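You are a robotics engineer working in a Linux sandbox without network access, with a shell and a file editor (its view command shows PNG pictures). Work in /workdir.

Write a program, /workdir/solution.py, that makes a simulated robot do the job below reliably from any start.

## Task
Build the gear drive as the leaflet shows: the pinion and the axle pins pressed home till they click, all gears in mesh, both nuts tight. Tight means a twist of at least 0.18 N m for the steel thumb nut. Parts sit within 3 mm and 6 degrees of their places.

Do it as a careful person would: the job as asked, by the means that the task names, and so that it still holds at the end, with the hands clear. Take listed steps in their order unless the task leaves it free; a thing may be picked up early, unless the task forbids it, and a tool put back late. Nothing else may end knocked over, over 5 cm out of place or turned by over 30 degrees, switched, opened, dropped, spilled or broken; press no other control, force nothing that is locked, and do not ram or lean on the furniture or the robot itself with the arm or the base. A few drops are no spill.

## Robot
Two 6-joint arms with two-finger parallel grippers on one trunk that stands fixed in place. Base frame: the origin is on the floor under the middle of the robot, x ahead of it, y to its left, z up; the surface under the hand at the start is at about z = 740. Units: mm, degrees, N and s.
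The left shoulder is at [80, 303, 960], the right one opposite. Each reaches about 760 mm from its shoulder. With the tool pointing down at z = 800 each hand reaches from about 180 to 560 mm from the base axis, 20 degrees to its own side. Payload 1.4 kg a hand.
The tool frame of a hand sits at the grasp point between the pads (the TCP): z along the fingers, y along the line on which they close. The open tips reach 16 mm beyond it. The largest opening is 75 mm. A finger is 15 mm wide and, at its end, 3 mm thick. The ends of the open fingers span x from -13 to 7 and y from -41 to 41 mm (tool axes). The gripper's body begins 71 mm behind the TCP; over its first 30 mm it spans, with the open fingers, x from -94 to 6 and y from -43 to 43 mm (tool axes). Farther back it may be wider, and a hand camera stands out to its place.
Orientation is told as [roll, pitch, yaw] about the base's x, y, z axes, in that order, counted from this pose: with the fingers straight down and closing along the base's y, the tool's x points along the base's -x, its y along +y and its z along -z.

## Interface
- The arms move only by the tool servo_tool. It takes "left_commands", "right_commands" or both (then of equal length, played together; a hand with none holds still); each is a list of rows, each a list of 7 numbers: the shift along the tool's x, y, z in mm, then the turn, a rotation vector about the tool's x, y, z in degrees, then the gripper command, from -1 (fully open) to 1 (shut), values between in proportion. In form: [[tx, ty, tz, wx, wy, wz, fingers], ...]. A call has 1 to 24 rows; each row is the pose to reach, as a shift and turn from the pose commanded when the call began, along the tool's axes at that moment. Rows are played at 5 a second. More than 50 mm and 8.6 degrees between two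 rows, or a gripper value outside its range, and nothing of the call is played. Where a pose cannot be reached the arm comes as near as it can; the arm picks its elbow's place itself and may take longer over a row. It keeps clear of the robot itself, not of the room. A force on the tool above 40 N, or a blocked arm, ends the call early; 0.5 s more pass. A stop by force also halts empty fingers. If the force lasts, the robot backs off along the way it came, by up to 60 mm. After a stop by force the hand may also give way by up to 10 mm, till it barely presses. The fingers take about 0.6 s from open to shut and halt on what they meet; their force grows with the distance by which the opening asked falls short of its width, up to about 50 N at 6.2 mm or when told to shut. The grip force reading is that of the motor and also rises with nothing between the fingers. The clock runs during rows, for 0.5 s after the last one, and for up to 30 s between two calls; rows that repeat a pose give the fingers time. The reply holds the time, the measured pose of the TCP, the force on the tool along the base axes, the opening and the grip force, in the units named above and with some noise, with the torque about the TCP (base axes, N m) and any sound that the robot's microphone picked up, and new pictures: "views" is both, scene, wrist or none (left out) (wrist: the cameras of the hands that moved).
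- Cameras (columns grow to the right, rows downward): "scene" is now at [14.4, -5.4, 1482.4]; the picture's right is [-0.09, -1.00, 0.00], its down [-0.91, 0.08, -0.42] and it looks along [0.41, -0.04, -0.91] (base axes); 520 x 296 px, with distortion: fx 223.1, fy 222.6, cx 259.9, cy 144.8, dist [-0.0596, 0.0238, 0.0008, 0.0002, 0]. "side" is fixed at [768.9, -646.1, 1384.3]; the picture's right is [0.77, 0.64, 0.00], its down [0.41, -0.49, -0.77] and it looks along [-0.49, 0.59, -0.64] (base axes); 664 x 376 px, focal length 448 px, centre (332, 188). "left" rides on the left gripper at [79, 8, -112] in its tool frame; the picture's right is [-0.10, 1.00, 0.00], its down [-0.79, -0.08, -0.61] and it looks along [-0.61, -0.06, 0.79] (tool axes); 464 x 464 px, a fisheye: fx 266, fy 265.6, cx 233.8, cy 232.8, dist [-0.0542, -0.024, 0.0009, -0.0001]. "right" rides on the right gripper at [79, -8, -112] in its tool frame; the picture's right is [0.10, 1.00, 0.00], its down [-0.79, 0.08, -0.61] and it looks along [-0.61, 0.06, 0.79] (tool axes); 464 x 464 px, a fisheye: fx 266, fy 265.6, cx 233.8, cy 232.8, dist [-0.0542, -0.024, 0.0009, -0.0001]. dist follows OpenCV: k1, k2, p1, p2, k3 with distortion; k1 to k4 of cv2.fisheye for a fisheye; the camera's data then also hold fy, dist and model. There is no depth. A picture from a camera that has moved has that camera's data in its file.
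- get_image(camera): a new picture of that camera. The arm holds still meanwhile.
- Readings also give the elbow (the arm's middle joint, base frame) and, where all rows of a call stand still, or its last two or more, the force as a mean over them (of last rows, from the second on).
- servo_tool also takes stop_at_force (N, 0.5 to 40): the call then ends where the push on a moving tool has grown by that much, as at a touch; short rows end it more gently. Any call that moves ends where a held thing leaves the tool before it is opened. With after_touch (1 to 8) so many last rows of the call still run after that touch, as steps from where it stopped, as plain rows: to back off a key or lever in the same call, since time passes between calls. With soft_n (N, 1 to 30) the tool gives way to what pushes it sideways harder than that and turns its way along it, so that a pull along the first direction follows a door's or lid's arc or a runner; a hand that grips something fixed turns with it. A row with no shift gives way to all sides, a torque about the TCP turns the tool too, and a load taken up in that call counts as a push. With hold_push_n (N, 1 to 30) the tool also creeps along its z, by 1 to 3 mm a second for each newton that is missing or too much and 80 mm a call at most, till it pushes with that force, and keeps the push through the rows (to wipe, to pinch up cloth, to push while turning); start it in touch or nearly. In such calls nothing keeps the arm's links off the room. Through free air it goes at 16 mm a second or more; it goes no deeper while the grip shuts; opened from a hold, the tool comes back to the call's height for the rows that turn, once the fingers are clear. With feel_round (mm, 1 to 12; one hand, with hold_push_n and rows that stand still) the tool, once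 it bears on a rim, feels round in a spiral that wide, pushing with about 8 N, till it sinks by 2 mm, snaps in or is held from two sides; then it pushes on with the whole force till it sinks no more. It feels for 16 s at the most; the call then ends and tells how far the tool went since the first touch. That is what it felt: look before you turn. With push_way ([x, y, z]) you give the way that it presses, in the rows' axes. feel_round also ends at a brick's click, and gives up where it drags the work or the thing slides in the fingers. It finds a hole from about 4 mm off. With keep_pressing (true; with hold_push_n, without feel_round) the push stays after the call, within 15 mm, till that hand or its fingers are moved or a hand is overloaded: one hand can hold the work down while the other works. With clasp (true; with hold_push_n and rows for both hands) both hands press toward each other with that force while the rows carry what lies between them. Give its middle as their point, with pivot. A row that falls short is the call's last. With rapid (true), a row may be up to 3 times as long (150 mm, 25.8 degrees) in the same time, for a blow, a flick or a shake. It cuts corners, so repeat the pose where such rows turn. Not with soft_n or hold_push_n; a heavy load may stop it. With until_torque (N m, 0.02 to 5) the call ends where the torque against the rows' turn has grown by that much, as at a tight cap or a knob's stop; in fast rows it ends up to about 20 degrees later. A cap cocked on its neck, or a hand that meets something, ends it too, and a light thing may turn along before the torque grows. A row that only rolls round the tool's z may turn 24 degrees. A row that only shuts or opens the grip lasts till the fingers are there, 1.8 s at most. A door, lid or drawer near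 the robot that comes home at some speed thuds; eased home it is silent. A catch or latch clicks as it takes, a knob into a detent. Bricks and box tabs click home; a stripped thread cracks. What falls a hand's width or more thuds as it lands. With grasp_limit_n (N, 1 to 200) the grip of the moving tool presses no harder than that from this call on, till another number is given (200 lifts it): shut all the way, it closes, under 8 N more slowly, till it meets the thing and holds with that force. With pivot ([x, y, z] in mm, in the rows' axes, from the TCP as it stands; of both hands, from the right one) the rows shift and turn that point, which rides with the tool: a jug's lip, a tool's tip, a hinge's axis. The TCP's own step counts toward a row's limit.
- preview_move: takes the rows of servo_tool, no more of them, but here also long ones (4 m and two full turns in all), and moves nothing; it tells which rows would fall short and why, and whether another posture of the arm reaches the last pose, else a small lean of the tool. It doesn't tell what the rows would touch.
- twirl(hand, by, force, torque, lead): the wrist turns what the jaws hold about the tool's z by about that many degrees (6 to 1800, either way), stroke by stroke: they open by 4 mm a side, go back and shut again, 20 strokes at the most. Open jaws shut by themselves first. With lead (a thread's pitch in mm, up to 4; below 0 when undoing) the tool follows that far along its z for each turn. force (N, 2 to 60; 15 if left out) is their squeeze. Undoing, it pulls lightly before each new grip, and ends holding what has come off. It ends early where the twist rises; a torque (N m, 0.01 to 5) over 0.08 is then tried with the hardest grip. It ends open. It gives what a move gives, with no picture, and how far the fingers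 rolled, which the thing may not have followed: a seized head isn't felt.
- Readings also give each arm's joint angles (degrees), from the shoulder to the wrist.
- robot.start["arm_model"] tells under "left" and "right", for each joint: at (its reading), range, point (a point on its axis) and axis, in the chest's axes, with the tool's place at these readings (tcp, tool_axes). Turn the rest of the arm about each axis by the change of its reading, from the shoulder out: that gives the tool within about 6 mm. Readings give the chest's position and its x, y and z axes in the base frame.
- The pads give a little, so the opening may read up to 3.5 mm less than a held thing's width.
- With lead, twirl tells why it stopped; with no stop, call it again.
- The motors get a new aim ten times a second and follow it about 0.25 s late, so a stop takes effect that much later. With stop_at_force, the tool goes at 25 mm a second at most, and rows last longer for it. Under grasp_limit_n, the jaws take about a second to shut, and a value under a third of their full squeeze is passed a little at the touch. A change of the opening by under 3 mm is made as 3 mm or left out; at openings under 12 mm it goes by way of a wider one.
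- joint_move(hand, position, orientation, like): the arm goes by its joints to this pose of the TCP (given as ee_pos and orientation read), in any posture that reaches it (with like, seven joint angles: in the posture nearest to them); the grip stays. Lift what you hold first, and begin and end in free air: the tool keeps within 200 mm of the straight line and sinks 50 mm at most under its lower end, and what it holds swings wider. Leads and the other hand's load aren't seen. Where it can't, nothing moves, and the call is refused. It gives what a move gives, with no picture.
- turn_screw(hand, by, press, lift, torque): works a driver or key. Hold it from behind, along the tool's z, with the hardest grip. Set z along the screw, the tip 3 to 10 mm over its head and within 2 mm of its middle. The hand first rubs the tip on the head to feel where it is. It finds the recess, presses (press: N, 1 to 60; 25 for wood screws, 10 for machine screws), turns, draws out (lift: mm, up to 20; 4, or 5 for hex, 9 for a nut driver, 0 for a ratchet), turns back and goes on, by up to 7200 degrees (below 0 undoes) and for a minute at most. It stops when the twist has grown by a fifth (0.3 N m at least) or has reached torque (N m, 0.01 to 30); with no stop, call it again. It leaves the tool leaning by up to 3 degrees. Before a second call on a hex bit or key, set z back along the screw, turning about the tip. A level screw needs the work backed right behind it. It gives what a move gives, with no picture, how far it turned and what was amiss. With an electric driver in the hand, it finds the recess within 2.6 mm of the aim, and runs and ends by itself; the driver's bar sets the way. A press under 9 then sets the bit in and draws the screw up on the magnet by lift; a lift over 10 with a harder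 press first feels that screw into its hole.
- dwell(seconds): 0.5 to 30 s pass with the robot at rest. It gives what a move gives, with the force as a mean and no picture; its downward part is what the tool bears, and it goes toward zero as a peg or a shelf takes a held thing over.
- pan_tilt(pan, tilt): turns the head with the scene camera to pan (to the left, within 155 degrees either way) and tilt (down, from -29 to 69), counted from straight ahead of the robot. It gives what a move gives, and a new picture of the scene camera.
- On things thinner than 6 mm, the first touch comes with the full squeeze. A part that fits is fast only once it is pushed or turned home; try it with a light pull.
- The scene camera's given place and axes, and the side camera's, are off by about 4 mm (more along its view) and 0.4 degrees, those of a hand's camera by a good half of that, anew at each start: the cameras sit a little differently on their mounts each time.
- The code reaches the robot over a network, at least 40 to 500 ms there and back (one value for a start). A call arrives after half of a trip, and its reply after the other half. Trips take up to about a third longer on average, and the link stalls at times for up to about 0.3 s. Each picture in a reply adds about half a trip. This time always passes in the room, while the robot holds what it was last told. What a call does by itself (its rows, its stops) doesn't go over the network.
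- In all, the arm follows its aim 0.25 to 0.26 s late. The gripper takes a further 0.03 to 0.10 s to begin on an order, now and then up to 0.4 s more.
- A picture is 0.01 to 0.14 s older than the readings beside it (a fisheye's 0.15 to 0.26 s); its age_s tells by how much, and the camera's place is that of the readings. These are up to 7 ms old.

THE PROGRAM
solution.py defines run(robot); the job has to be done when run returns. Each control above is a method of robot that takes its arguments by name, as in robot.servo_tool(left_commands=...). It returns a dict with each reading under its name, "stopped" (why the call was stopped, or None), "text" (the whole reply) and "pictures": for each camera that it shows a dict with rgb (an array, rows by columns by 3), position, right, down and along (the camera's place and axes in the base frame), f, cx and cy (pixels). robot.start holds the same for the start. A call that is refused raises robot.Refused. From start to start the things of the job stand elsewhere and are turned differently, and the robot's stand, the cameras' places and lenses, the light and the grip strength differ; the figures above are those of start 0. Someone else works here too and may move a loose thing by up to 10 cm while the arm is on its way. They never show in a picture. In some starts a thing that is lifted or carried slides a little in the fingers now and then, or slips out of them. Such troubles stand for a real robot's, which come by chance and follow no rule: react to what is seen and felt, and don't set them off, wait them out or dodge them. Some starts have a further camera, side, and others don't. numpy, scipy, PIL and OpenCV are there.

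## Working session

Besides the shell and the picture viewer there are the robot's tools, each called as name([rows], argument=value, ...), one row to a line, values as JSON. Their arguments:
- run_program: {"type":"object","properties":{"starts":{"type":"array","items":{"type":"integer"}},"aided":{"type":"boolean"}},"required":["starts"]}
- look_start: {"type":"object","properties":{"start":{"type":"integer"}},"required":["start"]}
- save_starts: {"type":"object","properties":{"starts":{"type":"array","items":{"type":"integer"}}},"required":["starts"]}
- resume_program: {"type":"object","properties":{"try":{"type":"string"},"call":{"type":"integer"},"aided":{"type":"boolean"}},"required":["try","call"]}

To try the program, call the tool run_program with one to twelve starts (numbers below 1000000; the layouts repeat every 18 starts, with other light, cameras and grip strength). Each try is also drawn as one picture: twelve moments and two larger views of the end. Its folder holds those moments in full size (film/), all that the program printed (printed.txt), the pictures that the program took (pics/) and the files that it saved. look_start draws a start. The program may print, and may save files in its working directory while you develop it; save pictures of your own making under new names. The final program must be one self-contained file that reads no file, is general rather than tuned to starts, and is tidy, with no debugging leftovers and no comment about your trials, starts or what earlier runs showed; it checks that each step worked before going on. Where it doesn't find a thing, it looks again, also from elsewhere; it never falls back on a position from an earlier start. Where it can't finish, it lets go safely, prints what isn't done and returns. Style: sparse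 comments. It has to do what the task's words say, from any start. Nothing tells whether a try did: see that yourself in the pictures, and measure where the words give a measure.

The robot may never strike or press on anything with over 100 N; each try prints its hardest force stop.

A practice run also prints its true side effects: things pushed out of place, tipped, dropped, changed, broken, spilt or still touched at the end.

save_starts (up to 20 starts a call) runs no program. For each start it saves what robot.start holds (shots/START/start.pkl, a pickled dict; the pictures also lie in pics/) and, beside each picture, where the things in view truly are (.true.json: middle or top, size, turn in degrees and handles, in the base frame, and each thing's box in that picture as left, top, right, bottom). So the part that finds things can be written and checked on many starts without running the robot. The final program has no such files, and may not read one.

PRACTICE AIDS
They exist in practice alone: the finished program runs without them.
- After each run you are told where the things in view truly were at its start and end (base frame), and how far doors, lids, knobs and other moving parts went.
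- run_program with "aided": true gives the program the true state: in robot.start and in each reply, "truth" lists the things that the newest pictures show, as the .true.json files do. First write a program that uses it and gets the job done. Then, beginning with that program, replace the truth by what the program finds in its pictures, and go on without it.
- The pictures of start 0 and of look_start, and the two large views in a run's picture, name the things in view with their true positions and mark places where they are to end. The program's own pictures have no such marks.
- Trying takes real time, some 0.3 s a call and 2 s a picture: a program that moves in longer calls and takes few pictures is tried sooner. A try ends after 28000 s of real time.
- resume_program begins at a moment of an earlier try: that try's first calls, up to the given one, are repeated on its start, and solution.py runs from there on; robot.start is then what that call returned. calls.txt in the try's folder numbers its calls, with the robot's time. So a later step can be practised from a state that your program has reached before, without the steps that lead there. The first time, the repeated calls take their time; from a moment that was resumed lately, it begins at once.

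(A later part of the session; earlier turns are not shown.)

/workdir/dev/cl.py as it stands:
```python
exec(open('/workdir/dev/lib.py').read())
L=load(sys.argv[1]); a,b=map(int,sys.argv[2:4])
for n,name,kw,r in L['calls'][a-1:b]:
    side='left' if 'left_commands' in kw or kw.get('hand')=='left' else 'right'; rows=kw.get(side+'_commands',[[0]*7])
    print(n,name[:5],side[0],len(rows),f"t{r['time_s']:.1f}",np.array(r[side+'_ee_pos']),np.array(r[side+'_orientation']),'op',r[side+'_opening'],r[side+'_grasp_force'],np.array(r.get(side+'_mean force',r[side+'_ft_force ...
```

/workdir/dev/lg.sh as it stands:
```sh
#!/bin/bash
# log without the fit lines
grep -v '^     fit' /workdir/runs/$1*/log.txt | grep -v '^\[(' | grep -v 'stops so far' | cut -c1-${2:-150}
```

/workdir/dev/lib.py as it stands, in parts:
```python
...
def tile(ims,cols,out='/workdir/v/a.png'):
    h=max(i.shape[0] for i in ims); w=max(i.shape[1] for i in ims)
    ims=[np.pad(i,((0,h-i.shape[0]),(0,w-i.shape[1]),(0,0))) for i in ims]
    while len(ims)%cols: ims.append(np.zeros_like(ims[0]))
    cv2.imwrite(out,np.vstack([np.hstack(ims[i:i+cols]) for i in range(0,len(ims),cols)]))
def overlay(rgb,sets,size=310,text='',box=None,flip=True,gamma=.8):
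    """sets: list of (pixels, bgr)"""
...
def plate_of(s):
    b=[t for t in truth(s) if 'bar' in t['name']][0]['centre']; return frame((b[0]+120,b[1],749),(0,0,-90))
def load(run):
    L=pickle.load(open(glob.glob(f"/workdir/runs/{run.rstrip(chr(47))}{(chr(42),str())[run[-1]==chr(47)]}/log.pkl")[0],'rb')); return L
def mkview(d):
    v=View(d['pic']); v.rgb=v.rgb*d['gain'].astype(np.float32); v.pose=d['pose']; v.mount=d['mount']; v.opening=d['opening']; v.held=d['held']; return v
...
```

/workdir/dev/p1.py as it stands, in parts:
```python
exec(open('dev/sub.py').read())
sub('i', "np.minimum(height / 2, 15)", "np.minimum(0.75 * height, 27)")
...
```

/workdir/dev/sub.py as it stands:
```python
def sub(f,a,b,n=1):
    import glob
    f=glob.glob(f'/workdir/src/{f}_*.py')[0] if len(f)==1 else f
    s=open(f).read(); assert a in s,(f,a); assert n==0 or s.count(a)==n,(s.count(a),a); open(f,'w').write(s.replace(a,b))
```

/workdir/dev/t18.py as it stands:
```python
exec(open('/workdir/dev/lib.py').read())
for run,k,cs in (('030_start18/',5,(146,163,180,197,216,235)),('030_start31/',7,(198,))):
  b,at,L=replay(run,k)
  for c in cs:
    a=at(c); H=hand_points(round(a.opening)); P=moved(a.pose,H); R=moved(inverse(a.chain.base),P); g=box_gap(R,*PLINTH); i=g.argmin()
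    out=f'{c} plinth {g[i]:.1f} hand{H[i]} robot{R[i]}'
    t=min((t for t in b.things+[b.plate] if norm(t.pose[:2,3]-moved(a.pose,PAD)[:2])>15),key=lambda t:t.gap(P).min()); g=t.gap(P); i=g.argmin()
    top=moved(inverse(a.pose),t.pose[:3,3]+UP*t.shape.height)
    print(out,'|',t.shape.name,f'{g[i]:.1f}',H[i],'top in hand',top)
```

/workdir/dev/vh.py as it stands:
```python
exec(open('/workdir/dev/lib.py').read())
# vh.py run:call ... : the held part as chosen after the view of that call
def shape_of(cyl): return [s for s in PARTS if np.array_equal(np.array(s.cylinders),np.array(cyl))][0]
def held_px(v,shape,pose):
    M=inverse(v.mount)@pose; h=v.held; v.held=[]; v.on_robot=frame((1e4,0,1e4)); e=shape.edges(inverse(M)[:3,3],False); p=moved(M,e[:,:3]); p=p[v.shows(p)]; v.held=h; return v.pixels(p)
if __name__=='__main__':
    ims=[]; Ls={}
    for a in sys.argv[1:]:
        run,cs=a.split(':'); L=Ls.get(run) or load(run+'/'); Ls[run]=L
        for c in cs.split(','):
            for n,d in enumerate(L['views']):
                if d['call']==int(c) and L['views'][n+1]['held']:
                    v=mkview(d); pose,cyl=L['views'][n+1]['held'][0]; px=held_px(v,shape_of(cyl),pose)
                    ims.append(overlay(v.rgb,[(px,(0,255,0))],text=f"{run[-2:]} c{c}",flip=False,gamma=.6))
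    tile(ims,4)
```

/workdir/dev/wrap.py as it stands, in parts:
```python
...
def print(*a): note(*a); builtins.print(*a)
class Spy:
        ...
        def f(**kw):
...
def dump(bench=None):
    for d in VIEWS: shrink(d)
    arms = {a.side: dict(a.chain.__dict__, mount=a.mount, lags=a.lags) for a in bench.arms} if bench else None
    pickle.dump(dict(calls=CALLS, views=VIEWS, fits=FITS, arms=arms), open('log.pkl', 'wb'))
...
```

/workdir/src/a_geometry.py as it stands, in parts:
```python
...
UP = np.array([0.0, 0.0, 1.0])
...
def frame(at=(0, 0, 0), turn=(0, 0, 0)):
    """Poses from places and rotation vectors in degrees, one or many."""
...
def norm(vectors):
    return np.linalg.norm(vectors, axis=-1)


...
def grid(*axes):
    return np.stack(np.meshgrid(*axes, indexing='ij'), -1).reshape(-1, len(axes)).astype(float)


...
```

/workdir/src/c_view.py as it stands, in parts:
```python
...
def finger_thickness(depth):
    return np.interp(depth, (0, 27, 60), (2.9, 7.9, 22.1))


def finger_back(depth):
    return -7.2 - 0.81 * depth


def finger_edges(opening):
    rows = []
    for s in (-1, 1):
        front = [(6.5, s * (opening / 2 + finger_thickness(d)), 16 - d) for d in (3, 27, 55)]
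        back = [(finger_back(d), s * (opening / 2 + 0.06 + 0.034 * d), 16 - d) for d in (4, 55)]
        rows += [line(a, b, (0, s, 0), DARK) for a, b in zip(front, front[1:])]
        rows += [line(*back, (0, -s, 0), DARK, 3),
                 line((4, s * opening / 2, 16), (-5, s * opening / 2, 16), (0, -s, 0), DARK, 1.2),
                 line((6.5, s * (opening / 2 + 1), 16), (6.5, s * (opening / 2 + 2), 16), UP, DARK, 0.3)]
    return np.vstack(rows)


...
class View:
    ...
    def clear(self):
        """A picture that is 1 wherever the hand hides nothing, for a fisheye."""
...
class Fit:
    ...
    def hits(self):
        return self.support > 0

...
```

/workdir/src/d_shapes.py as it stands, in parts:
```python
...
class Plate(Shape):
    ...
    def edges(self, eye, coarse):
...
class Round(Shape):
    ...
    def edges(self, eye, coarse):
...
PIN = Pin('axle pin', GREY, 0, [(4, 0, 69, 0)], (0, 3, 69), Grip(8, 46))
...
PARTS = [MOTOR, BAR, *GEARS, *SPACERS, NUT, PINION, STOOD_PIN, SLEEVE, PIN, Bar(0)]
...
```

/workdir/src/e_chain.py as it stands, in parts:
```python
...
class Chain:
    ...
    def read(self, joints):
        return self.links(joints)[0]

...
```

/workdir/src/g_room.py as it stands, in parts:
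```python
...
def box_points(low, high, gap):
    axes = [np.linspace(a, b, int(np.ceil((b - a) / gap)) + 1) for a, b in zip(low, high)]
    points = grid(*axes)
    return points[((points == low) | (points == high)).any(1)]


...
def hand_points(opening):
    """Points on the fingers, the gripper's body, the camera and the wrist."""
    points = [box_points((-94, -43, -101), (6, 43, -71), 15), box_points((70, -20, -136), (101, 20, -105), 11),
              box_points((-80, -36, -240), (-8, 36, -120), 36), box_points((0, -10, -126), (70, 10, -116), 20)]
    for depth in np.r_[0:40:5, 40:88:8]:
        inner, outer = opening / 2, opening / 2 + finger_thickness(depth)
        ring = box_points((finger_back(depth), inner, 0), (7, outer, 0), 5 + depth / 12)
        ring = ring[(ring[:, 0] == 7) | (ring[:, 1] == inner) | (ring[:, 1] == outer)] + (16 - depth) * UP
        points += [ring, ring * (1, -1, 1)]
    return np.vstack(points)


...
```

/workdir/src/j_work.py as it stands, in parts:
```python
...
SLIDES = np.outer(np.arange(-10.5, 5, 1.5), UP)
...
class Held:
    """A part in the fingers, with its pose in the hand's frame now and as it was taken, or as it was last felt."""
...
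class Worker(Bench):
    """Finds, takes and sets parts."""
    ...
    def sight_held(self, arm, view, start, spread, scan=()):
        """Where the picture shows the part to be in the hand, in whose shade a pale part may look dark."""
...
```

View /workdir/v/a.png

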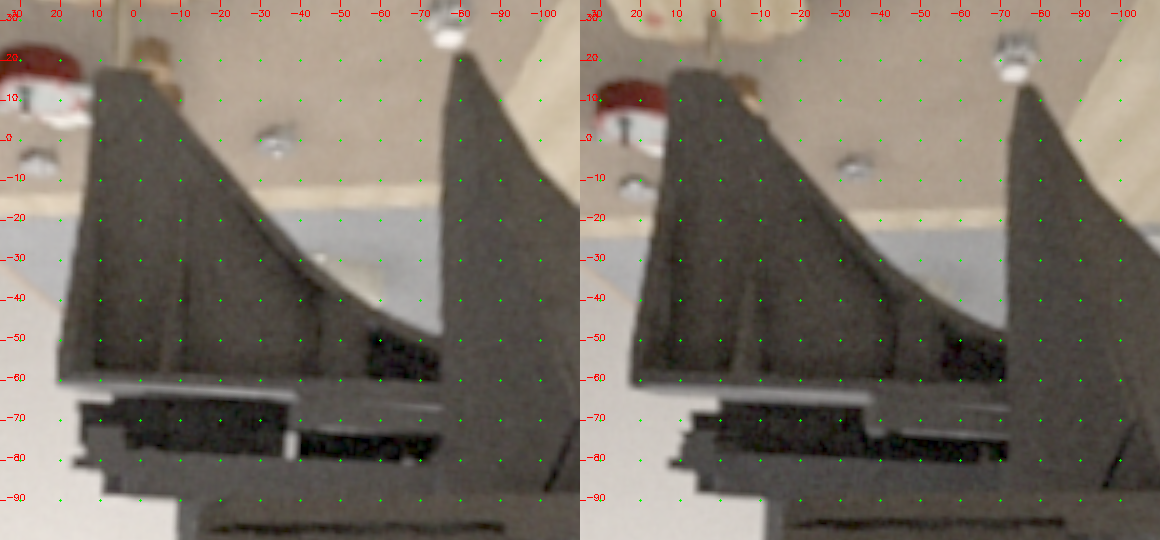

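```bash
cd /workdir && python3 - <<'E'
exec(open('dev/sub.py').read())
sub('c','np.interp(depth, (0, 27, 60), (2.9, 7.9, 22.1))','np.interp(depth, (0, 27, 60, 76), (2.9, 7.9, 22.1, 31))')
sub('c','return -7.2 - 0.81 * depth','return np.interp(depth, (0, 36, 47, 58, 66), (-7.2, -36.4, -47, -64, -92))')
sub('c','back = [(finger_back(d), s *','back = [(-7.2 - 0.81 * d, s *')
sub('g','''    points = [box_points((-94, -43, -101), (6, 43, -71), 15),''','''    points = [box_points((-94, -43, -101), (6, 43, -66), 15),''')
sub('g','''    for depth in np.r_[0:40:5, 40:88:8]:
        inner, outer = opening / 2, opening / 2 + finger_thickness(depth)
        ring = box_points((finger_back(depth), inner, 0), (7, outer, 0), 5 + depth / 12)
        ring = ring[(ring[:, 0] == 7) | (ring[:, 1] == inner) | (ring[:, 1] == outer)] + (16 - depth) * UP
''','''    for depth in np.r_[0:60:5, 59, 62, 66, 76]:
        back, inner, outer = finger_back(depth), opening / 2, opening / 2 + finger_thickness(depth)
        ring = grid(np.linspace(back, 7, int((7 - back) / (5 + depth / 10)) + 2), np.linspace(inner, outer, 2 + depth // 25))
        ring = ring[np.isin(ring[:, 0], (back, 7)) | np.isin(ring[:, 1], (inner, outer))]
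        ring = np.c_[ring, np.full(len(ring), 16 - depth)]
''')
E
python3 -c "
exec(open('dev/lib.py').read()); print(len(hand_points(24)))"; python3 dev/t18.py
for r in runs/02[4-7]_* runs/030_*; do awk -v r=$r '/^STEP/{s=$0} /stopped in.*left the tool/ && !/TROUBLE/{print r, s} /slipped out/{print r, s, "(slipped)"}' $r/log.txt; done
```

```text
806
146 plinth 10.6 hand[ 7.   19.53 -9.  ] robot[172.49 124.54 784.74] | sleeve 1.7 [-78.  12. -46.] top in hand [-77.35  17.22 -44.09]
163 plinth 10.0 hand[ 7.   19.53 -9.  ] robot[171.93 124.75 784.97] | sleeve 2.1 [-78.  12. -46.] top in hand [-77.99  17.21 -43.81]
180 plinth 9.8 hand[  7.   -14.33  11.  ] robot[169.74 100.5  779.93] | blue spacer 0.2 [-78.   -25.98 -46.  ] top in hand [-79.91 -23.17 -47.13]
197 plinth 9.9 hand[ 7.   19.53 -9.  ] robot[171.67 130.85 783.81] | sleeve 1.2 [-78.  12. -46.] top in hand [-78.17  11.22 -44.84]
216 plinth 7.8 hand[  7.   -15.25   6.  ] robot[169.5  100.45 783.91] | blue spacer -0.3 [-78.   -25.98 -46.  ] top in hand [-82.13 -24.4  -49.3 ]
235 plinth 7.9 hand[  7.    21.19 -14.  ] robot[169.76 127.07 784.48] | sleeve -2.2 [-78. -12. -46.] top in hand [-75.33  -6.87 -50.13]
198 plinth 109.7 hand[ 101.   20. -105.] robot[268.29  29.6  884.18] | axle pin -0.2 [-67.5   19.22 -43.  ] top in hand [-68.86  18.51 -43.14]
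runs/026_start0 STEP the bridge bar 1018.5 363
runs/026_start0 STEP thumb nut 1 1128.8 405
runs/026_start0 STEP thumb nut 1 1128.8 405
runs/026_start4 STEP the yellow spacer 382.9 132
runs/026_start9 STEP the motor 129.4 35
runs/026_start9 STEP the motor 129.4 35
runs/027_start6 STEP the orange gear 773.1 286
runs/027_start8 STEP the motor 122.3 37
runs/030_start23 STEP thumb nut 1 1087.2 344
runs/030_start23 STEP thumb nut 1 1087.2 344
```

```bash
cd /workdir && for r in runs/02[6-7]_* runs/030_*; do awk -v r=$r 'BEGIN{printf "%s: ", substr(r,6)} /^STEP/{s=$2 $3 $4; gsub(/the|[0-9]+\.[0-9]+/,"",s)} /stopped in.*left the tool/ && !/TROUBLE/{printf "DROP(%s) ", s} / slid /{gsub(/[\[\]]/," "); printf "%s:%s ", s, $5} / felt /{gsub(/[\[\]]/," "); printf "%s:felt%s ", s, $3} END{print ""}' $r/log.txt; done
```

```text
026_start0: pinion:-0.42 DROP(bridgebar) DROP(thumbnut1) DROP(thumbnut1) 
026_start12: pinion:0.19 axlepin2:-0.57 axlepin3:-0.15 
026_start4: axlepin1:-0.85 DROP(yellowspacer) yellowspacer:-0.96 
026_start5: 
026_start9: DROP(motor) DROP(motor) 
027_start1: axlepin1:-2.62 
027_start2: axlepin1:-0.1 
027_start3: pinion:3.15 pinion:4.45 pinion:4.65 pinion:4.16 pinion:3.85 pinion:3.47 pinion:3.53 pinion:3.49 pinion:3.55 pinion:3.62 orangespacer:1.57 
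027_start5: axlepin1:-0.83 
027_start6: axlepin1:-4.03 DROP(orangegear) 
027_start7: axlepin2:0.72 axlepin3:-0.28 
027_start8: DROP(motor) 
030_start18: 
030_start23: DROP(thumbnut1) DROP(thumbnut1) thumbnut1:-0.37 
030_start28: axlepin2:-6.56 axlepin3:4.53 axlepin3:3.92 axlepin3:felt9.03 
030_start29: thumbnut2:2.58 
030_start31: axlepin2:-6.06 
030_start32: axlepin3:-5.98 
030_start33: pinion:-7.13 
```

```bash
cd /workdir && for a in 28:'axle pin 2' 28:'axle pin 3' 31:'axle pin 2' 32:'axle pin 3'; do echo "== $a"; dev/lg.sh 030_start${a%%:*} 110 | awk -v k="STEP ${a#*:}" 'index($0,k){p=1;next} /^STEP/{p=0} p' | grep -v -E 'plan|grip|heard'; done; python3 dev/cl.py 030_start23/ 350 356;  python3 dev/cl.py 030_start23/ 366 371
```

```text
== 28:axle pin 2
   [124] slid [ 0.31  0.19 -6.56  0.56 -0.93  0.  ] 9.07 15.5 0.75
   [129] insert 0 [-0.53  0.1 ] -8.69 0.19 [ 0.05 -0.12  0.8 ]
   [132] home [ 0.33  0.96 -6.46] 0.4 [ 0.32  0.16 15.34] snap
   [135] inspect [-0.04 -0.39  0.26] 0.0 0.81
== 28:axle pin 3
   [150] slid [-0.3  -0.23  4.53 -0.35  0.45 -0.01] 9.0 14.14 0.82
   [151] slid [-0.41 -0.41  3.92 -0.53  0.57 -0.  ] 7.82 16.8 0.81
   [151] insert 0 [ 0.34 -0.9 ] 1.44 1.13 [-0.32 -1.4   3.99]
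   [157] insert 1 [-3.82  2.96] 9.03 1.37 [ 0.83 -2.73  9.29]
   [157] felt 9.03 [-1.4  -1.55 -0.04 -0.01 -0.04 -0.  ]
   [163] insert 2 [-0.67  2.38] -4.63 0.44 [ 0.31 -1.07  2.85]
   [167] home [-1.25  0.81 -2.19] 0.25 [ 1.16 -1.93 23.1 ] snap
   [170] inspect [0.15 0.11 0.78] 0.0 0.86
== 31:axle pin 2
   [117] slid [ 0.69  0.7  -6.06  0.96 -0.91  0.01] 10.41 18.38 0.91
   [125] insert 0 [-1.35 -0.93] -8.53 0.06 [-0.2   0.34  0.91]
   [127] home [ 0.51  0.65 -5.28] 0.24 [ 0.14  0.03 10.73] snap
   [130] inspect [-0.12 -0.13  0.73] -0.0 0.66
== 32:axle pin 3
   [164] slid [ 0.81  0.39 -5.98  0.74 -1.25  0.  ] 11.32 19.51 0.8
   [164] insert 0 [-0.41 -0.46] -9.0 1.49 [-0.17 -0.14  4.14]
   [167] home [ 2.03  0.55 -3.93] 0.67 [ 0.85 -0.76 17.1 ] snap
   [170] inspect [-0.31 -0.2   1.42] -0.0 0.57
350 servo r 10 t1106.8 [ 377.7 -360.3  783.6] [  2.4  25.  -87.3] op 36.7 0.1 [0.1 0.2 1.1] 0.01  
351 servo r 2 t1108.1 [ 377.9 -359.8  783.7] [  2.4  25.  -87.2] op 36.7 0.1 [0.3 0.6 0.5] 0.03  
352 servo r 9 t1111.0 [ 377.8 -360.1  768.5] [  2.5  25.1 -86.5] op 36.7 0.1 [-1.26  1.26  0.58] 0.0  
353 servo r 4 t1112.7 [ 378.1 -360.9  768.6] [  2.6  25.1 -86.6] op 25.2 59.3 [-0.6   0.35  0.51] 0.0  
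354 servo r 10 t1115.7 [ 377.1 -360.9  790.4] [  2.4  25.3 -86.9] op 25.2 59.1 [ 0.41  0.08 -1.32] -0.03  
355 servo r 17 t1118.4 [ 440.1 -247.8  854.9] [  2.8  23.6 -79.4] op 0.0 45.0 [-1.5  0.5  0.8] 0.05  stopped in row 9 (right hand):
356 joint r 1 t1119.4 [ 440.4 -247.5  855.2] [  2.8  23.6 -79.6] op 0.0 45.0 [-0.5  0.  -0.8] 0.01  
366 servo r 10 t1148.1 [ 431.7 -351.1  782.4] [ -1.9 -26.2  48.5] op 37.0 0.1 [ 0.2 -0.1  0.6] -0.01  
367 servo r 9 t1150.8 [ 431.2 -351.1  768.3] [ -2.  -26.3  48.6] op 37.0 0.0 [ 0.25 -0.01  0.7 ] 0.0  
368 servo r 4 t1152.5 [ 431.1 -351.3  768.3] [ -2.  -26.3  48.6] op 26.0 58.7 [-0.57  0.29  0.23] -0.03  
369 servo r 10 t1155.6 [ 428.6 -350.5  789.7] [ -1.6 -26.1  48.5] op 26.0 59.1 [ 0.31  0.33 -1.34] -0.01  
370 servo r 17 t1158.8 [ 475.8 -189.2  866.9] [ -0.7 -23.3  52.5] op 0.0 45.1 [-2.1 -0.1  0.7] 0.01  stopped in row 11 (right hand)
371 joint r 1 t1159.9 [ 475.5 -188.8  867.3] [ -0.7 -23.3  52.5] op 0.0 45.1 [-0.3 -0.2 -0.3] 0.01  
```

```bash
cd /workdir && cat > dev/t20.py <<'E'
exec(open('/workdir/dev/lib.py').read())
exec(open('/workdir/dev/vh.py').read().split('\n',1)[1].split("if __name__")[0])
ims=[]
for run,c in (('030_start28/',124),('030_start28/',150),('030_start31/',117),('030_start32/',164)):
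    L=load(run); n=[n for n,d in enumerate(L['views']) if d['call']==c][0]; v=mkview(L['views'][n])
    a=held_px(v,PIN,v.held[0][0]); b=held_px(v,PIN,L['views'][n+1]['held'][0][0]); box=(*a.mean(0)+(0,8),62)
    ims+=[overlay(v.rgb,[],box=box,flip=False,gamma=.6,text=f'{run} {c}'),overlay(v.rgb,[(a,(0,255,0)),(b[:30],(0,0,255))],box=box,flip=False,gamma=.6)]
tile(ims[::2]+ims[1::2],4)
E
python3 dev/t20.py
```

```text
Traceback (most recent call last):
  File "/workdir/dev/t20.py", line 6, in <module>
    a=held_px(v,PIN,v.held[0][0]); b=held_px(v,PIN,L['views'][n+1]['held'][0][0]); box=(*a.mean(0)+(0,8),62)
                                                   ~~~~~~~~~~~~~~~~~~~~~~~^^^
IndexError: list index out of range
```

View /workdir/v/a.png

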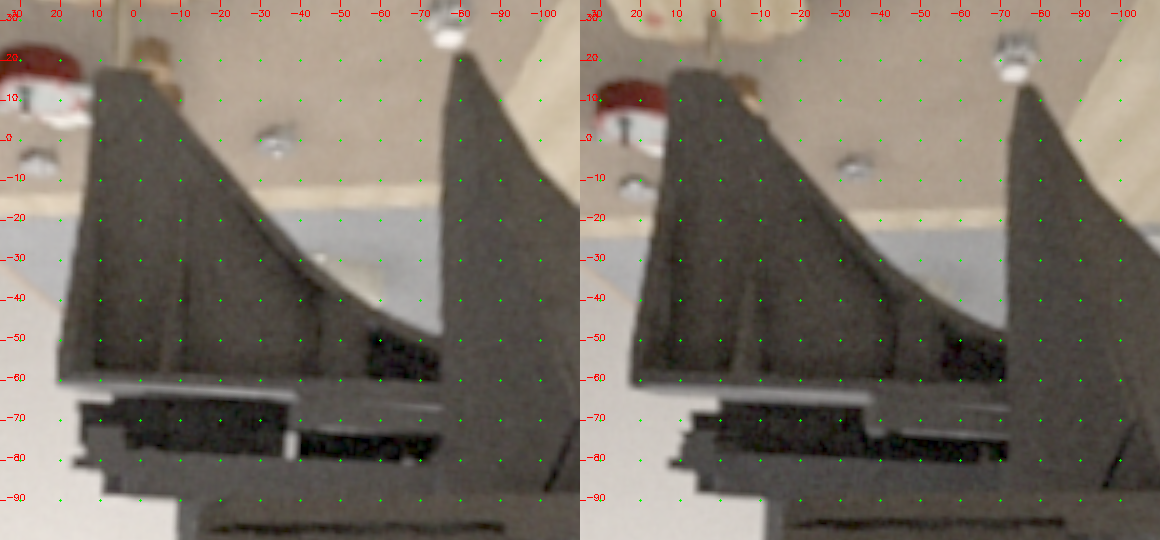

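```bash
cd /workdir && cat > dev/t20.py <<'E'
exec(open('/workdir/dev/lib.py').read())
exec(open('/workdir/dev/vh.py').read().split('\n',1)[1].split("if __name__")[0])
ims=[]
for run,c in (('030_start28/',124),('030_start28/',150),('030_start31/',117),('030_start32/',164)):
    L=load(run); n=[n for n,d in enumerate(L['views']) if d['call']==c][0]; v=mkview(L['views'][n])
    F=[f for f in L['fits'] if f['n']==n and f['who']=='refine']; f=max(F[-12:],key=lambda f:f['hits'][:35].sum())
    a=held_px(v,PIN,v.held[0][0]); box=(*a.mean(0)+(0,8),62)
    ims+=[overlay(v.rgb,[],box=box,flip=False,gamma=.6,text=f'{run} {c}'),overlay(v.rgb,[(a,(0,255,0)),(f['px'][:35],(0,0,255))],box=box,flip=False,gamma=.6)]
tile(ims[::2]+ims[1::2],4)
E
python3 dev/t20.py && echo ok
```

```text
ok
```

View /workdir/v/a.png

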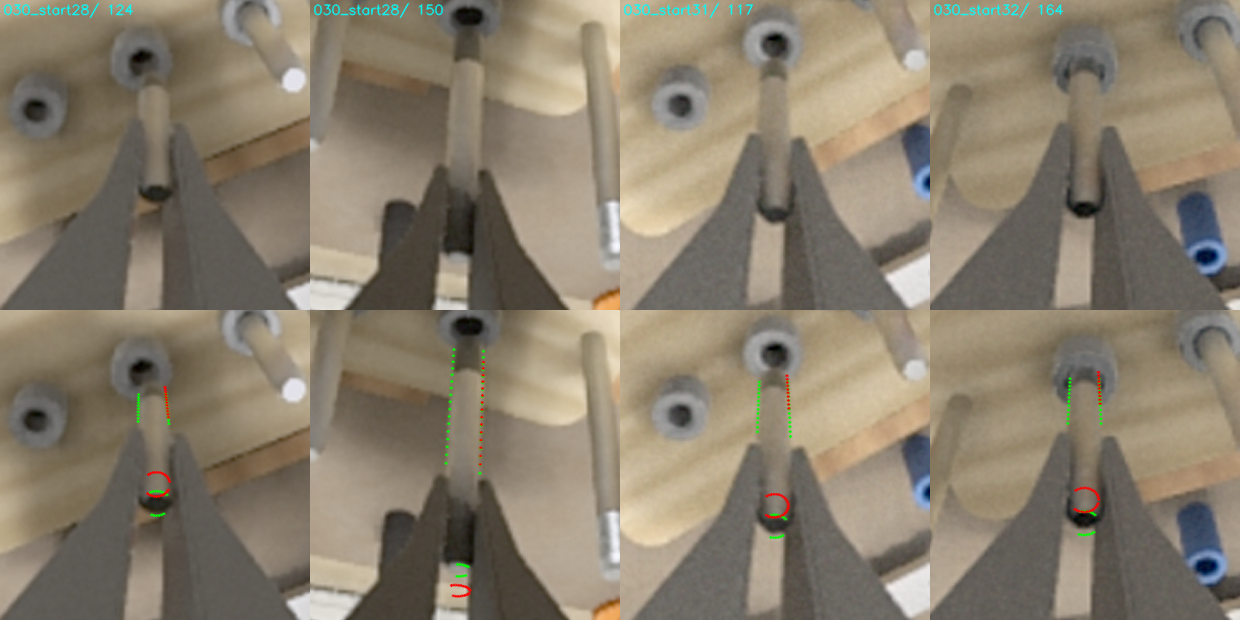

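```bash
cd /workdir && cat dev/t13.py; echo ------; cat dev/t12.py | head -40
```

```text
exec(open('/workdir/dev/lib.py').read())
rows=[]
for r in sys.argv[2:]:
    s=int(r.split('start')[1]); L=load(r+'/'); b=bench(); base=inverse(plate_of(s))
    T=[Thing(sh,p) for sh in PARTS[:-2] for p in true_poses(s,sh)]
    for n,d in enumerate(L['views']):
        if d['held'] or n<10: continue
        v=mkview(d); v.on_robot=inverse(base)@v.pose; c=chain_of(L,d['side'])
        for t in T:
            dist=norm(v.pose[:3,3]-t.pose[:3,3])
            if dist<175 and t.shape not in (BAR,SLEEVE,STOOD_PIN) and b.showing(v,t)>0.7:
                p,f=b.sight(v,t,(4,4,4,.2,.2,3),False)
                if f.share>0.6 and norm(p[:3,3]-t.pose[:3,3])<15:
                    hand=v.pose@inverse(v.mount); sh=moved(base,c.points[0]); out=unit((t.pose[:3,3]-sh)*(1,1,0)); e=p[:3,3]-t.pose[:3,3]
                    plate=any(F['n']==n and F['who']=='sight_plate' and F['hits'].sum()>40 for F in L['fits'])
                    rows.append((s,d['call'],d['side'][0],t.shape.name,norm((t.pose[:3,3]-sh)[:2]),norm(t.pose[:2,3]),d['joints'][2],lean(hand@FINGERS_DOWN),e@out,np.cross(out,e)[2],e[2],np.sqrt(f.cov[2,2]),plate))
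pickle.dump(rows,open(sys.argv[1],'wb'))
------
exec(open('/workdir/dev/lib.py').read())
O=[o for f in glob.glob('/workdir/v/t11_*.pkl') for o in pickle.load(open(f,'rb'))]; ims=[]
for a in sys.argv[1:]:
    s,c=a.split(':')
    for r,call,name,diff,rgb,old,new in O:
        if r.endswith('start'+s) and call==int(c): ims.append(overlay(rgb,[(old,(0,0,255)),(new,(0,255,0))],text=f'{a} {diff.round(1)}',flip=False,gamma=.6))
tile(ims,4)
```

```bash
cd /workdir && cat > dev/t21.py <<'E'
exec(open('/workdir/dev/lib.py').read())
from multiprocessing import Pool
def shape_of(cyl): return [s for s in PARTS[::-1] if np.array_equal(np.array(s.cylinders),np.array(cyl))][0]
_fit=fit; GOT=[]
def fit(*a,**k):
    f=_fit(*a,**k)
    if sys._getframe(1).f_code.co_name=='refine': GOT.append(f)
    return f
def summ(f): w=1-abs(f.edges[:,5]); return (*f.values[[0,2,4]],norm(f.values[:3]),f.support@w,w.sum(),f.share,f.hits@w)
def job(run):
    L=load(run); s=int(run.split('start')[1][:-1]); out=[]; taken=None; b=Worker.__new__(Worker); k=0
    for n,d in enumerate(L['views']):
        if not d['held']: taken=None; continue
        pose,cyl=d['held'][0]; sh=shape_of(cyl)
        if taken is None: taken=pose; k=0
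        k+=1
        if k>3 or d['opening']<3: continue
        v=mkview(d); v.on_robot=plate_of(s)@v.pose; arm=type('A',(),dict(mount=v.mount,held=Held(sh,None,pose,pose)))
        for off in (0,(3.5,7,-4)[k-1]):
            t=taken@frame((0,0,off)); f=b.sight_held(arm,v,t,(0.5,0.4,1.2,0.3,0.6,1.5))[1]; GOT.clear()
            b.sight_held(arm,v,t,(1.2,0.5,5,0.4,3,2),SLIDES)
            out.append((run,d['call'],sh.name,off,summ(f),np.array([summ(g) for g in GOT])))
    return out
if __name__=='__main__':
    runs=[f'030_start{s}/' for s in (23,18,28,29,31,32)]+[f'027_start{s}/' for s in (1,2,3,6,7,8)]
    with Pool(4) as p: R=sum(p.map(job,runs),[])
    pickle.dump(R,open('/workdir/v/t21.pkl','wb')); print(len(R))
E
nproc; OMP_NUM_THREADS=1 timeout 570 python3 dev/t21.py
```

```text
2
1128
```

```bash
cd /workdir && cat > dev/t22.py <<'E'
import pickle,numpy as np,collections
R=pickle.load(open('/workdir/v/t21.pkl','rb'))
def rule(f,G,pen,a,c,cap=None):
    sc=lambda g:g[...,4]-pen*g[...,5]
    f=np.array(f); o=G[np.argmax(sc(G)/(30+G[:,3]))]
    far=o[3]>2 or abs(o[2])>2
    return o if far and sc(o)>sc(f)+a*abs(sc(f))+c and o[6]>.45 else None
for pen,a,c in ((0,.3,2),(.3,.3,2),(.4,.3,2),(.5,.3,2),(.5,.3,4),(.6,.3,3)):
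    T=collections.defaultdict(lambda:np.zeros(5,int)); FA=[]
    for run,call,name,off,f,G in R:
        o=rule(f,G,pen,a,c); k=name.split()[-1]
        if off==0:
            T[k][0]+=1
            if o is not None: T[k][1]+=1; FA.append(f'{run[1:3]}.{run[9:-1]}:{call}{k[:3]}{o[1]:.0f}')
        else:
            T[k][2]+=1
            if o is not None: T[k][3 if abs(o[1]+off)<2 else 4]+=1
    print(pen,a,c,' '.join(f'{k}:{v[1]}/{v[0]},{v[3]}+{v[4]}x' for k,v in T.items())); print('    ',' '.join(FA))
E
python3 dev/t22.py
```

```text
0 0.3 2 motor:0/40,20+0x pinion:2/36,29+1x pin:16/108,68+17x spacer:0/109,93+1x gear:0/108,76+0x sleeve:0/73,66+1x bar:0/36,16+0x nut:4/54,45+2x
     30.23:391nut-0 30.28:124pin-7 30.28:126pin-7 30.28:150pin5 30.29:519nut3 30.29:523nut3 30.29:527nut3 30.31:117pin-6 30.31:120pin-6 30.32:164pin-6 27.1:146pin-3 27.1:148pin-3 27.1:153pin-3 27.3:118pin3 27.3:120pin3 27.3:232pin-6 27.3:234pin-6 27.3:237pin-6 27.6:94pin-9 27.6:97pin-9 27.6:101pin-9 27.7:146pin-1
0.3 0.3 2 motor:0/40,20+0x pinion:2/36,32+1x pin:22/108,73+19x spacer:0/109,95+2x gear:0/108,85+0x sleeve:3/73,66+1x bar:0/36,21+0x nut:6/54,47+2x
     30.23:385nut-0 30.23:388nut-0 30.23:391nut-0 30.28:124pin-7 30.28:126pin-7 30.28:150pin5 30.29:519nut3 30.29:523nut3 30.29:527nut3 30.31:117pin-6 30.31:120pin-6 30.31:125pin-6 30.32:158pin-6 30.32:160pin-6 30.32:164pin-6 27.1:146pin-3 27.1:148pin-3 27.1:153pin-3 27.2:351sle5 27.2:354sle4 27.2:359sle4 27.3:118pin3 27.3:120pin3 27.3:232pin-6 27.3:234pin-6 27.3:237pin-6 27.6:94pin-9 27.6:97pin-9 27.6:101pin-9 27.7:123pin-6 27.7:124pin-6 27.7:140pin-1 27.7:146pin-1
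0.4 0.3 2 motor:0/40,20+0x pinion:2/36,32+1x pin:25/108,74+20x spacer:0/109,97+2x gear:2/108,88+0x sleeve:3/73,66+1x bar:0/36,21+0x nut:6/54,47+2x
     30.23:385nut-0 30.23:388nut-0 30.23:391nut-0 30.28:124pin-7 30.28:126pin-7 30.28:150pin5 30.29:519nut3 30.29:523nut3 30.29:527nut3 30.31:117pin-6 30.31:120pin-6 30.31:125pin-6 30.32:141pin-6 30.32:158pin-6 30.32:160pin-6 30.32:164pin-6 27.1:146pin-3 27.1:148pin-3 27.1:153pin-3 27.2:293gea-0 27.2:298gea0 27.2:351sle5 27.2:354sle4 27.2:359sle4 27.3:118pin3 27.3:120pin3 27.3:232pin-6 27.3:234pin-6 27.3:237pin-6 27.6:94pin-9 27.6:97pin-9 27.6:101pin-9 27.7:100pin5 27.7:123pin-6 27.7:124pin-6 27.7:140pin-1 27.7:146pin-1 27.8:148pin2
0.5 0.3 2 motor:0/40,20+0x pinion:2/36,31+1x pin:25/108,74+21x spacer:0/109,97+2x gear:2/108,91+1x sleeve:3/73,67+1x bar:0/36,22+0x nut:7/54,48+2x
     30.23:385nut-0 30.23:388nut-0 30.23:391nut-0 30.28:124pin-7 30.28:126pin-7 30.28:150pin5 30.29:519nut3 30.29:523nut3 30.29:527nut3 30.31:117pin-6 30.31:120pin-6 30.31:125pin-6 30.32:141pin-6 30.32:158pin-6 30.32:160pin-6 30.32:164pin-6 27.1:146pin-3 27.1:148pin-3 27.1:153pin-3 27.2:293gea-0 27.2:298gea0 27.2:351sle5 27.2:354sle4 27.2:359sle4 27.3:118pin3 27.3:120pin3 27.3:232pin-6 27.3:234pin-6 27.3:237pin-6 27.6:94pin-9 27.6:97pin-9 27.6:101pin-9 27.7:100pin5 27.7:123pin-6 27.7:124pin-6 27.7:140pin-1 27.7:146pin-1 27.7:354nut-1 27.8:148pin2
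0.5 0.3 4 motor:0/40,20+0x pinion:2/36,31+1x pin:20/108,65+16x spacer:0/109,96+2x gear:2/108,90+1x sleeve:3/73,66+1x bar:0/36,21+0x nut:6/54,47+2x
     30.23:385nut-0 30.23:388nut-0 30.23:391nut-0 30.28:124pin-7 30.28:126pin-7 30.28:150pin5 30.29:519nut3 30.29:523nut3 30.29:527nut3 30.31:117pin-6 30.31:120pin-6 30.31:125pin-6 30.32:158pin-6 30.32:160pin-6 30.32:164pin-6 27.1:146pin-3 27.1:148pin-3 27.1:153pin-3 27.2:293gea-0 27.2:298gea0 27.2:351sle5 27.2:354sle4 27.2:359sle4 27.3:118pin3 27.3:120pin3 27.3:232pin-6 27.3:237pin-6 27.6:94pin-9 27.6:97pin-9 27.6:101pin-9 27.7:124pin-6 27.7:140pin-1 27.7:146pin-1
0.6 0.3 3 motor:0/40,20+0x pinion:2/36,31+1x pin:20/108,68+18x spacer:0/109,96+1x gear:1/108,97+1x sleeve:3/73,67+1x bar:0/36,24+0x nut:9/54,47+2x
     30.23:385nut-0 30.23:388nut-0 30.23:391nut-0 30.28:124pin-7 30.28:126pin-7 30.28:150pin5 30.28:411nut-2 30.29:519nut3 30.29:523nut3 30.29:527nut3 30.31:117pin-6 30.31:120pin-6 30.31:125pin-6 30.32:158pin-6 30.32:160pin-6 30.32:164pin-6 30.32:257gea2 27.1:146pin-3 27.1:148pin-3 27.1:153pin-3 27.2:351sle5 27.2:354sle4 27.2:359sle4 27.3:118pin3 27.3:120pin3 27.3:232pin-6 27.3:237pin-6 27.6:94pin-9 27.6:97pin-9 27.6:101pin-9 27.7:124pin-6 27.7:140pin-1 27.7:146pin-1 27.7:352nut-1 27.7:354nut-1
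```

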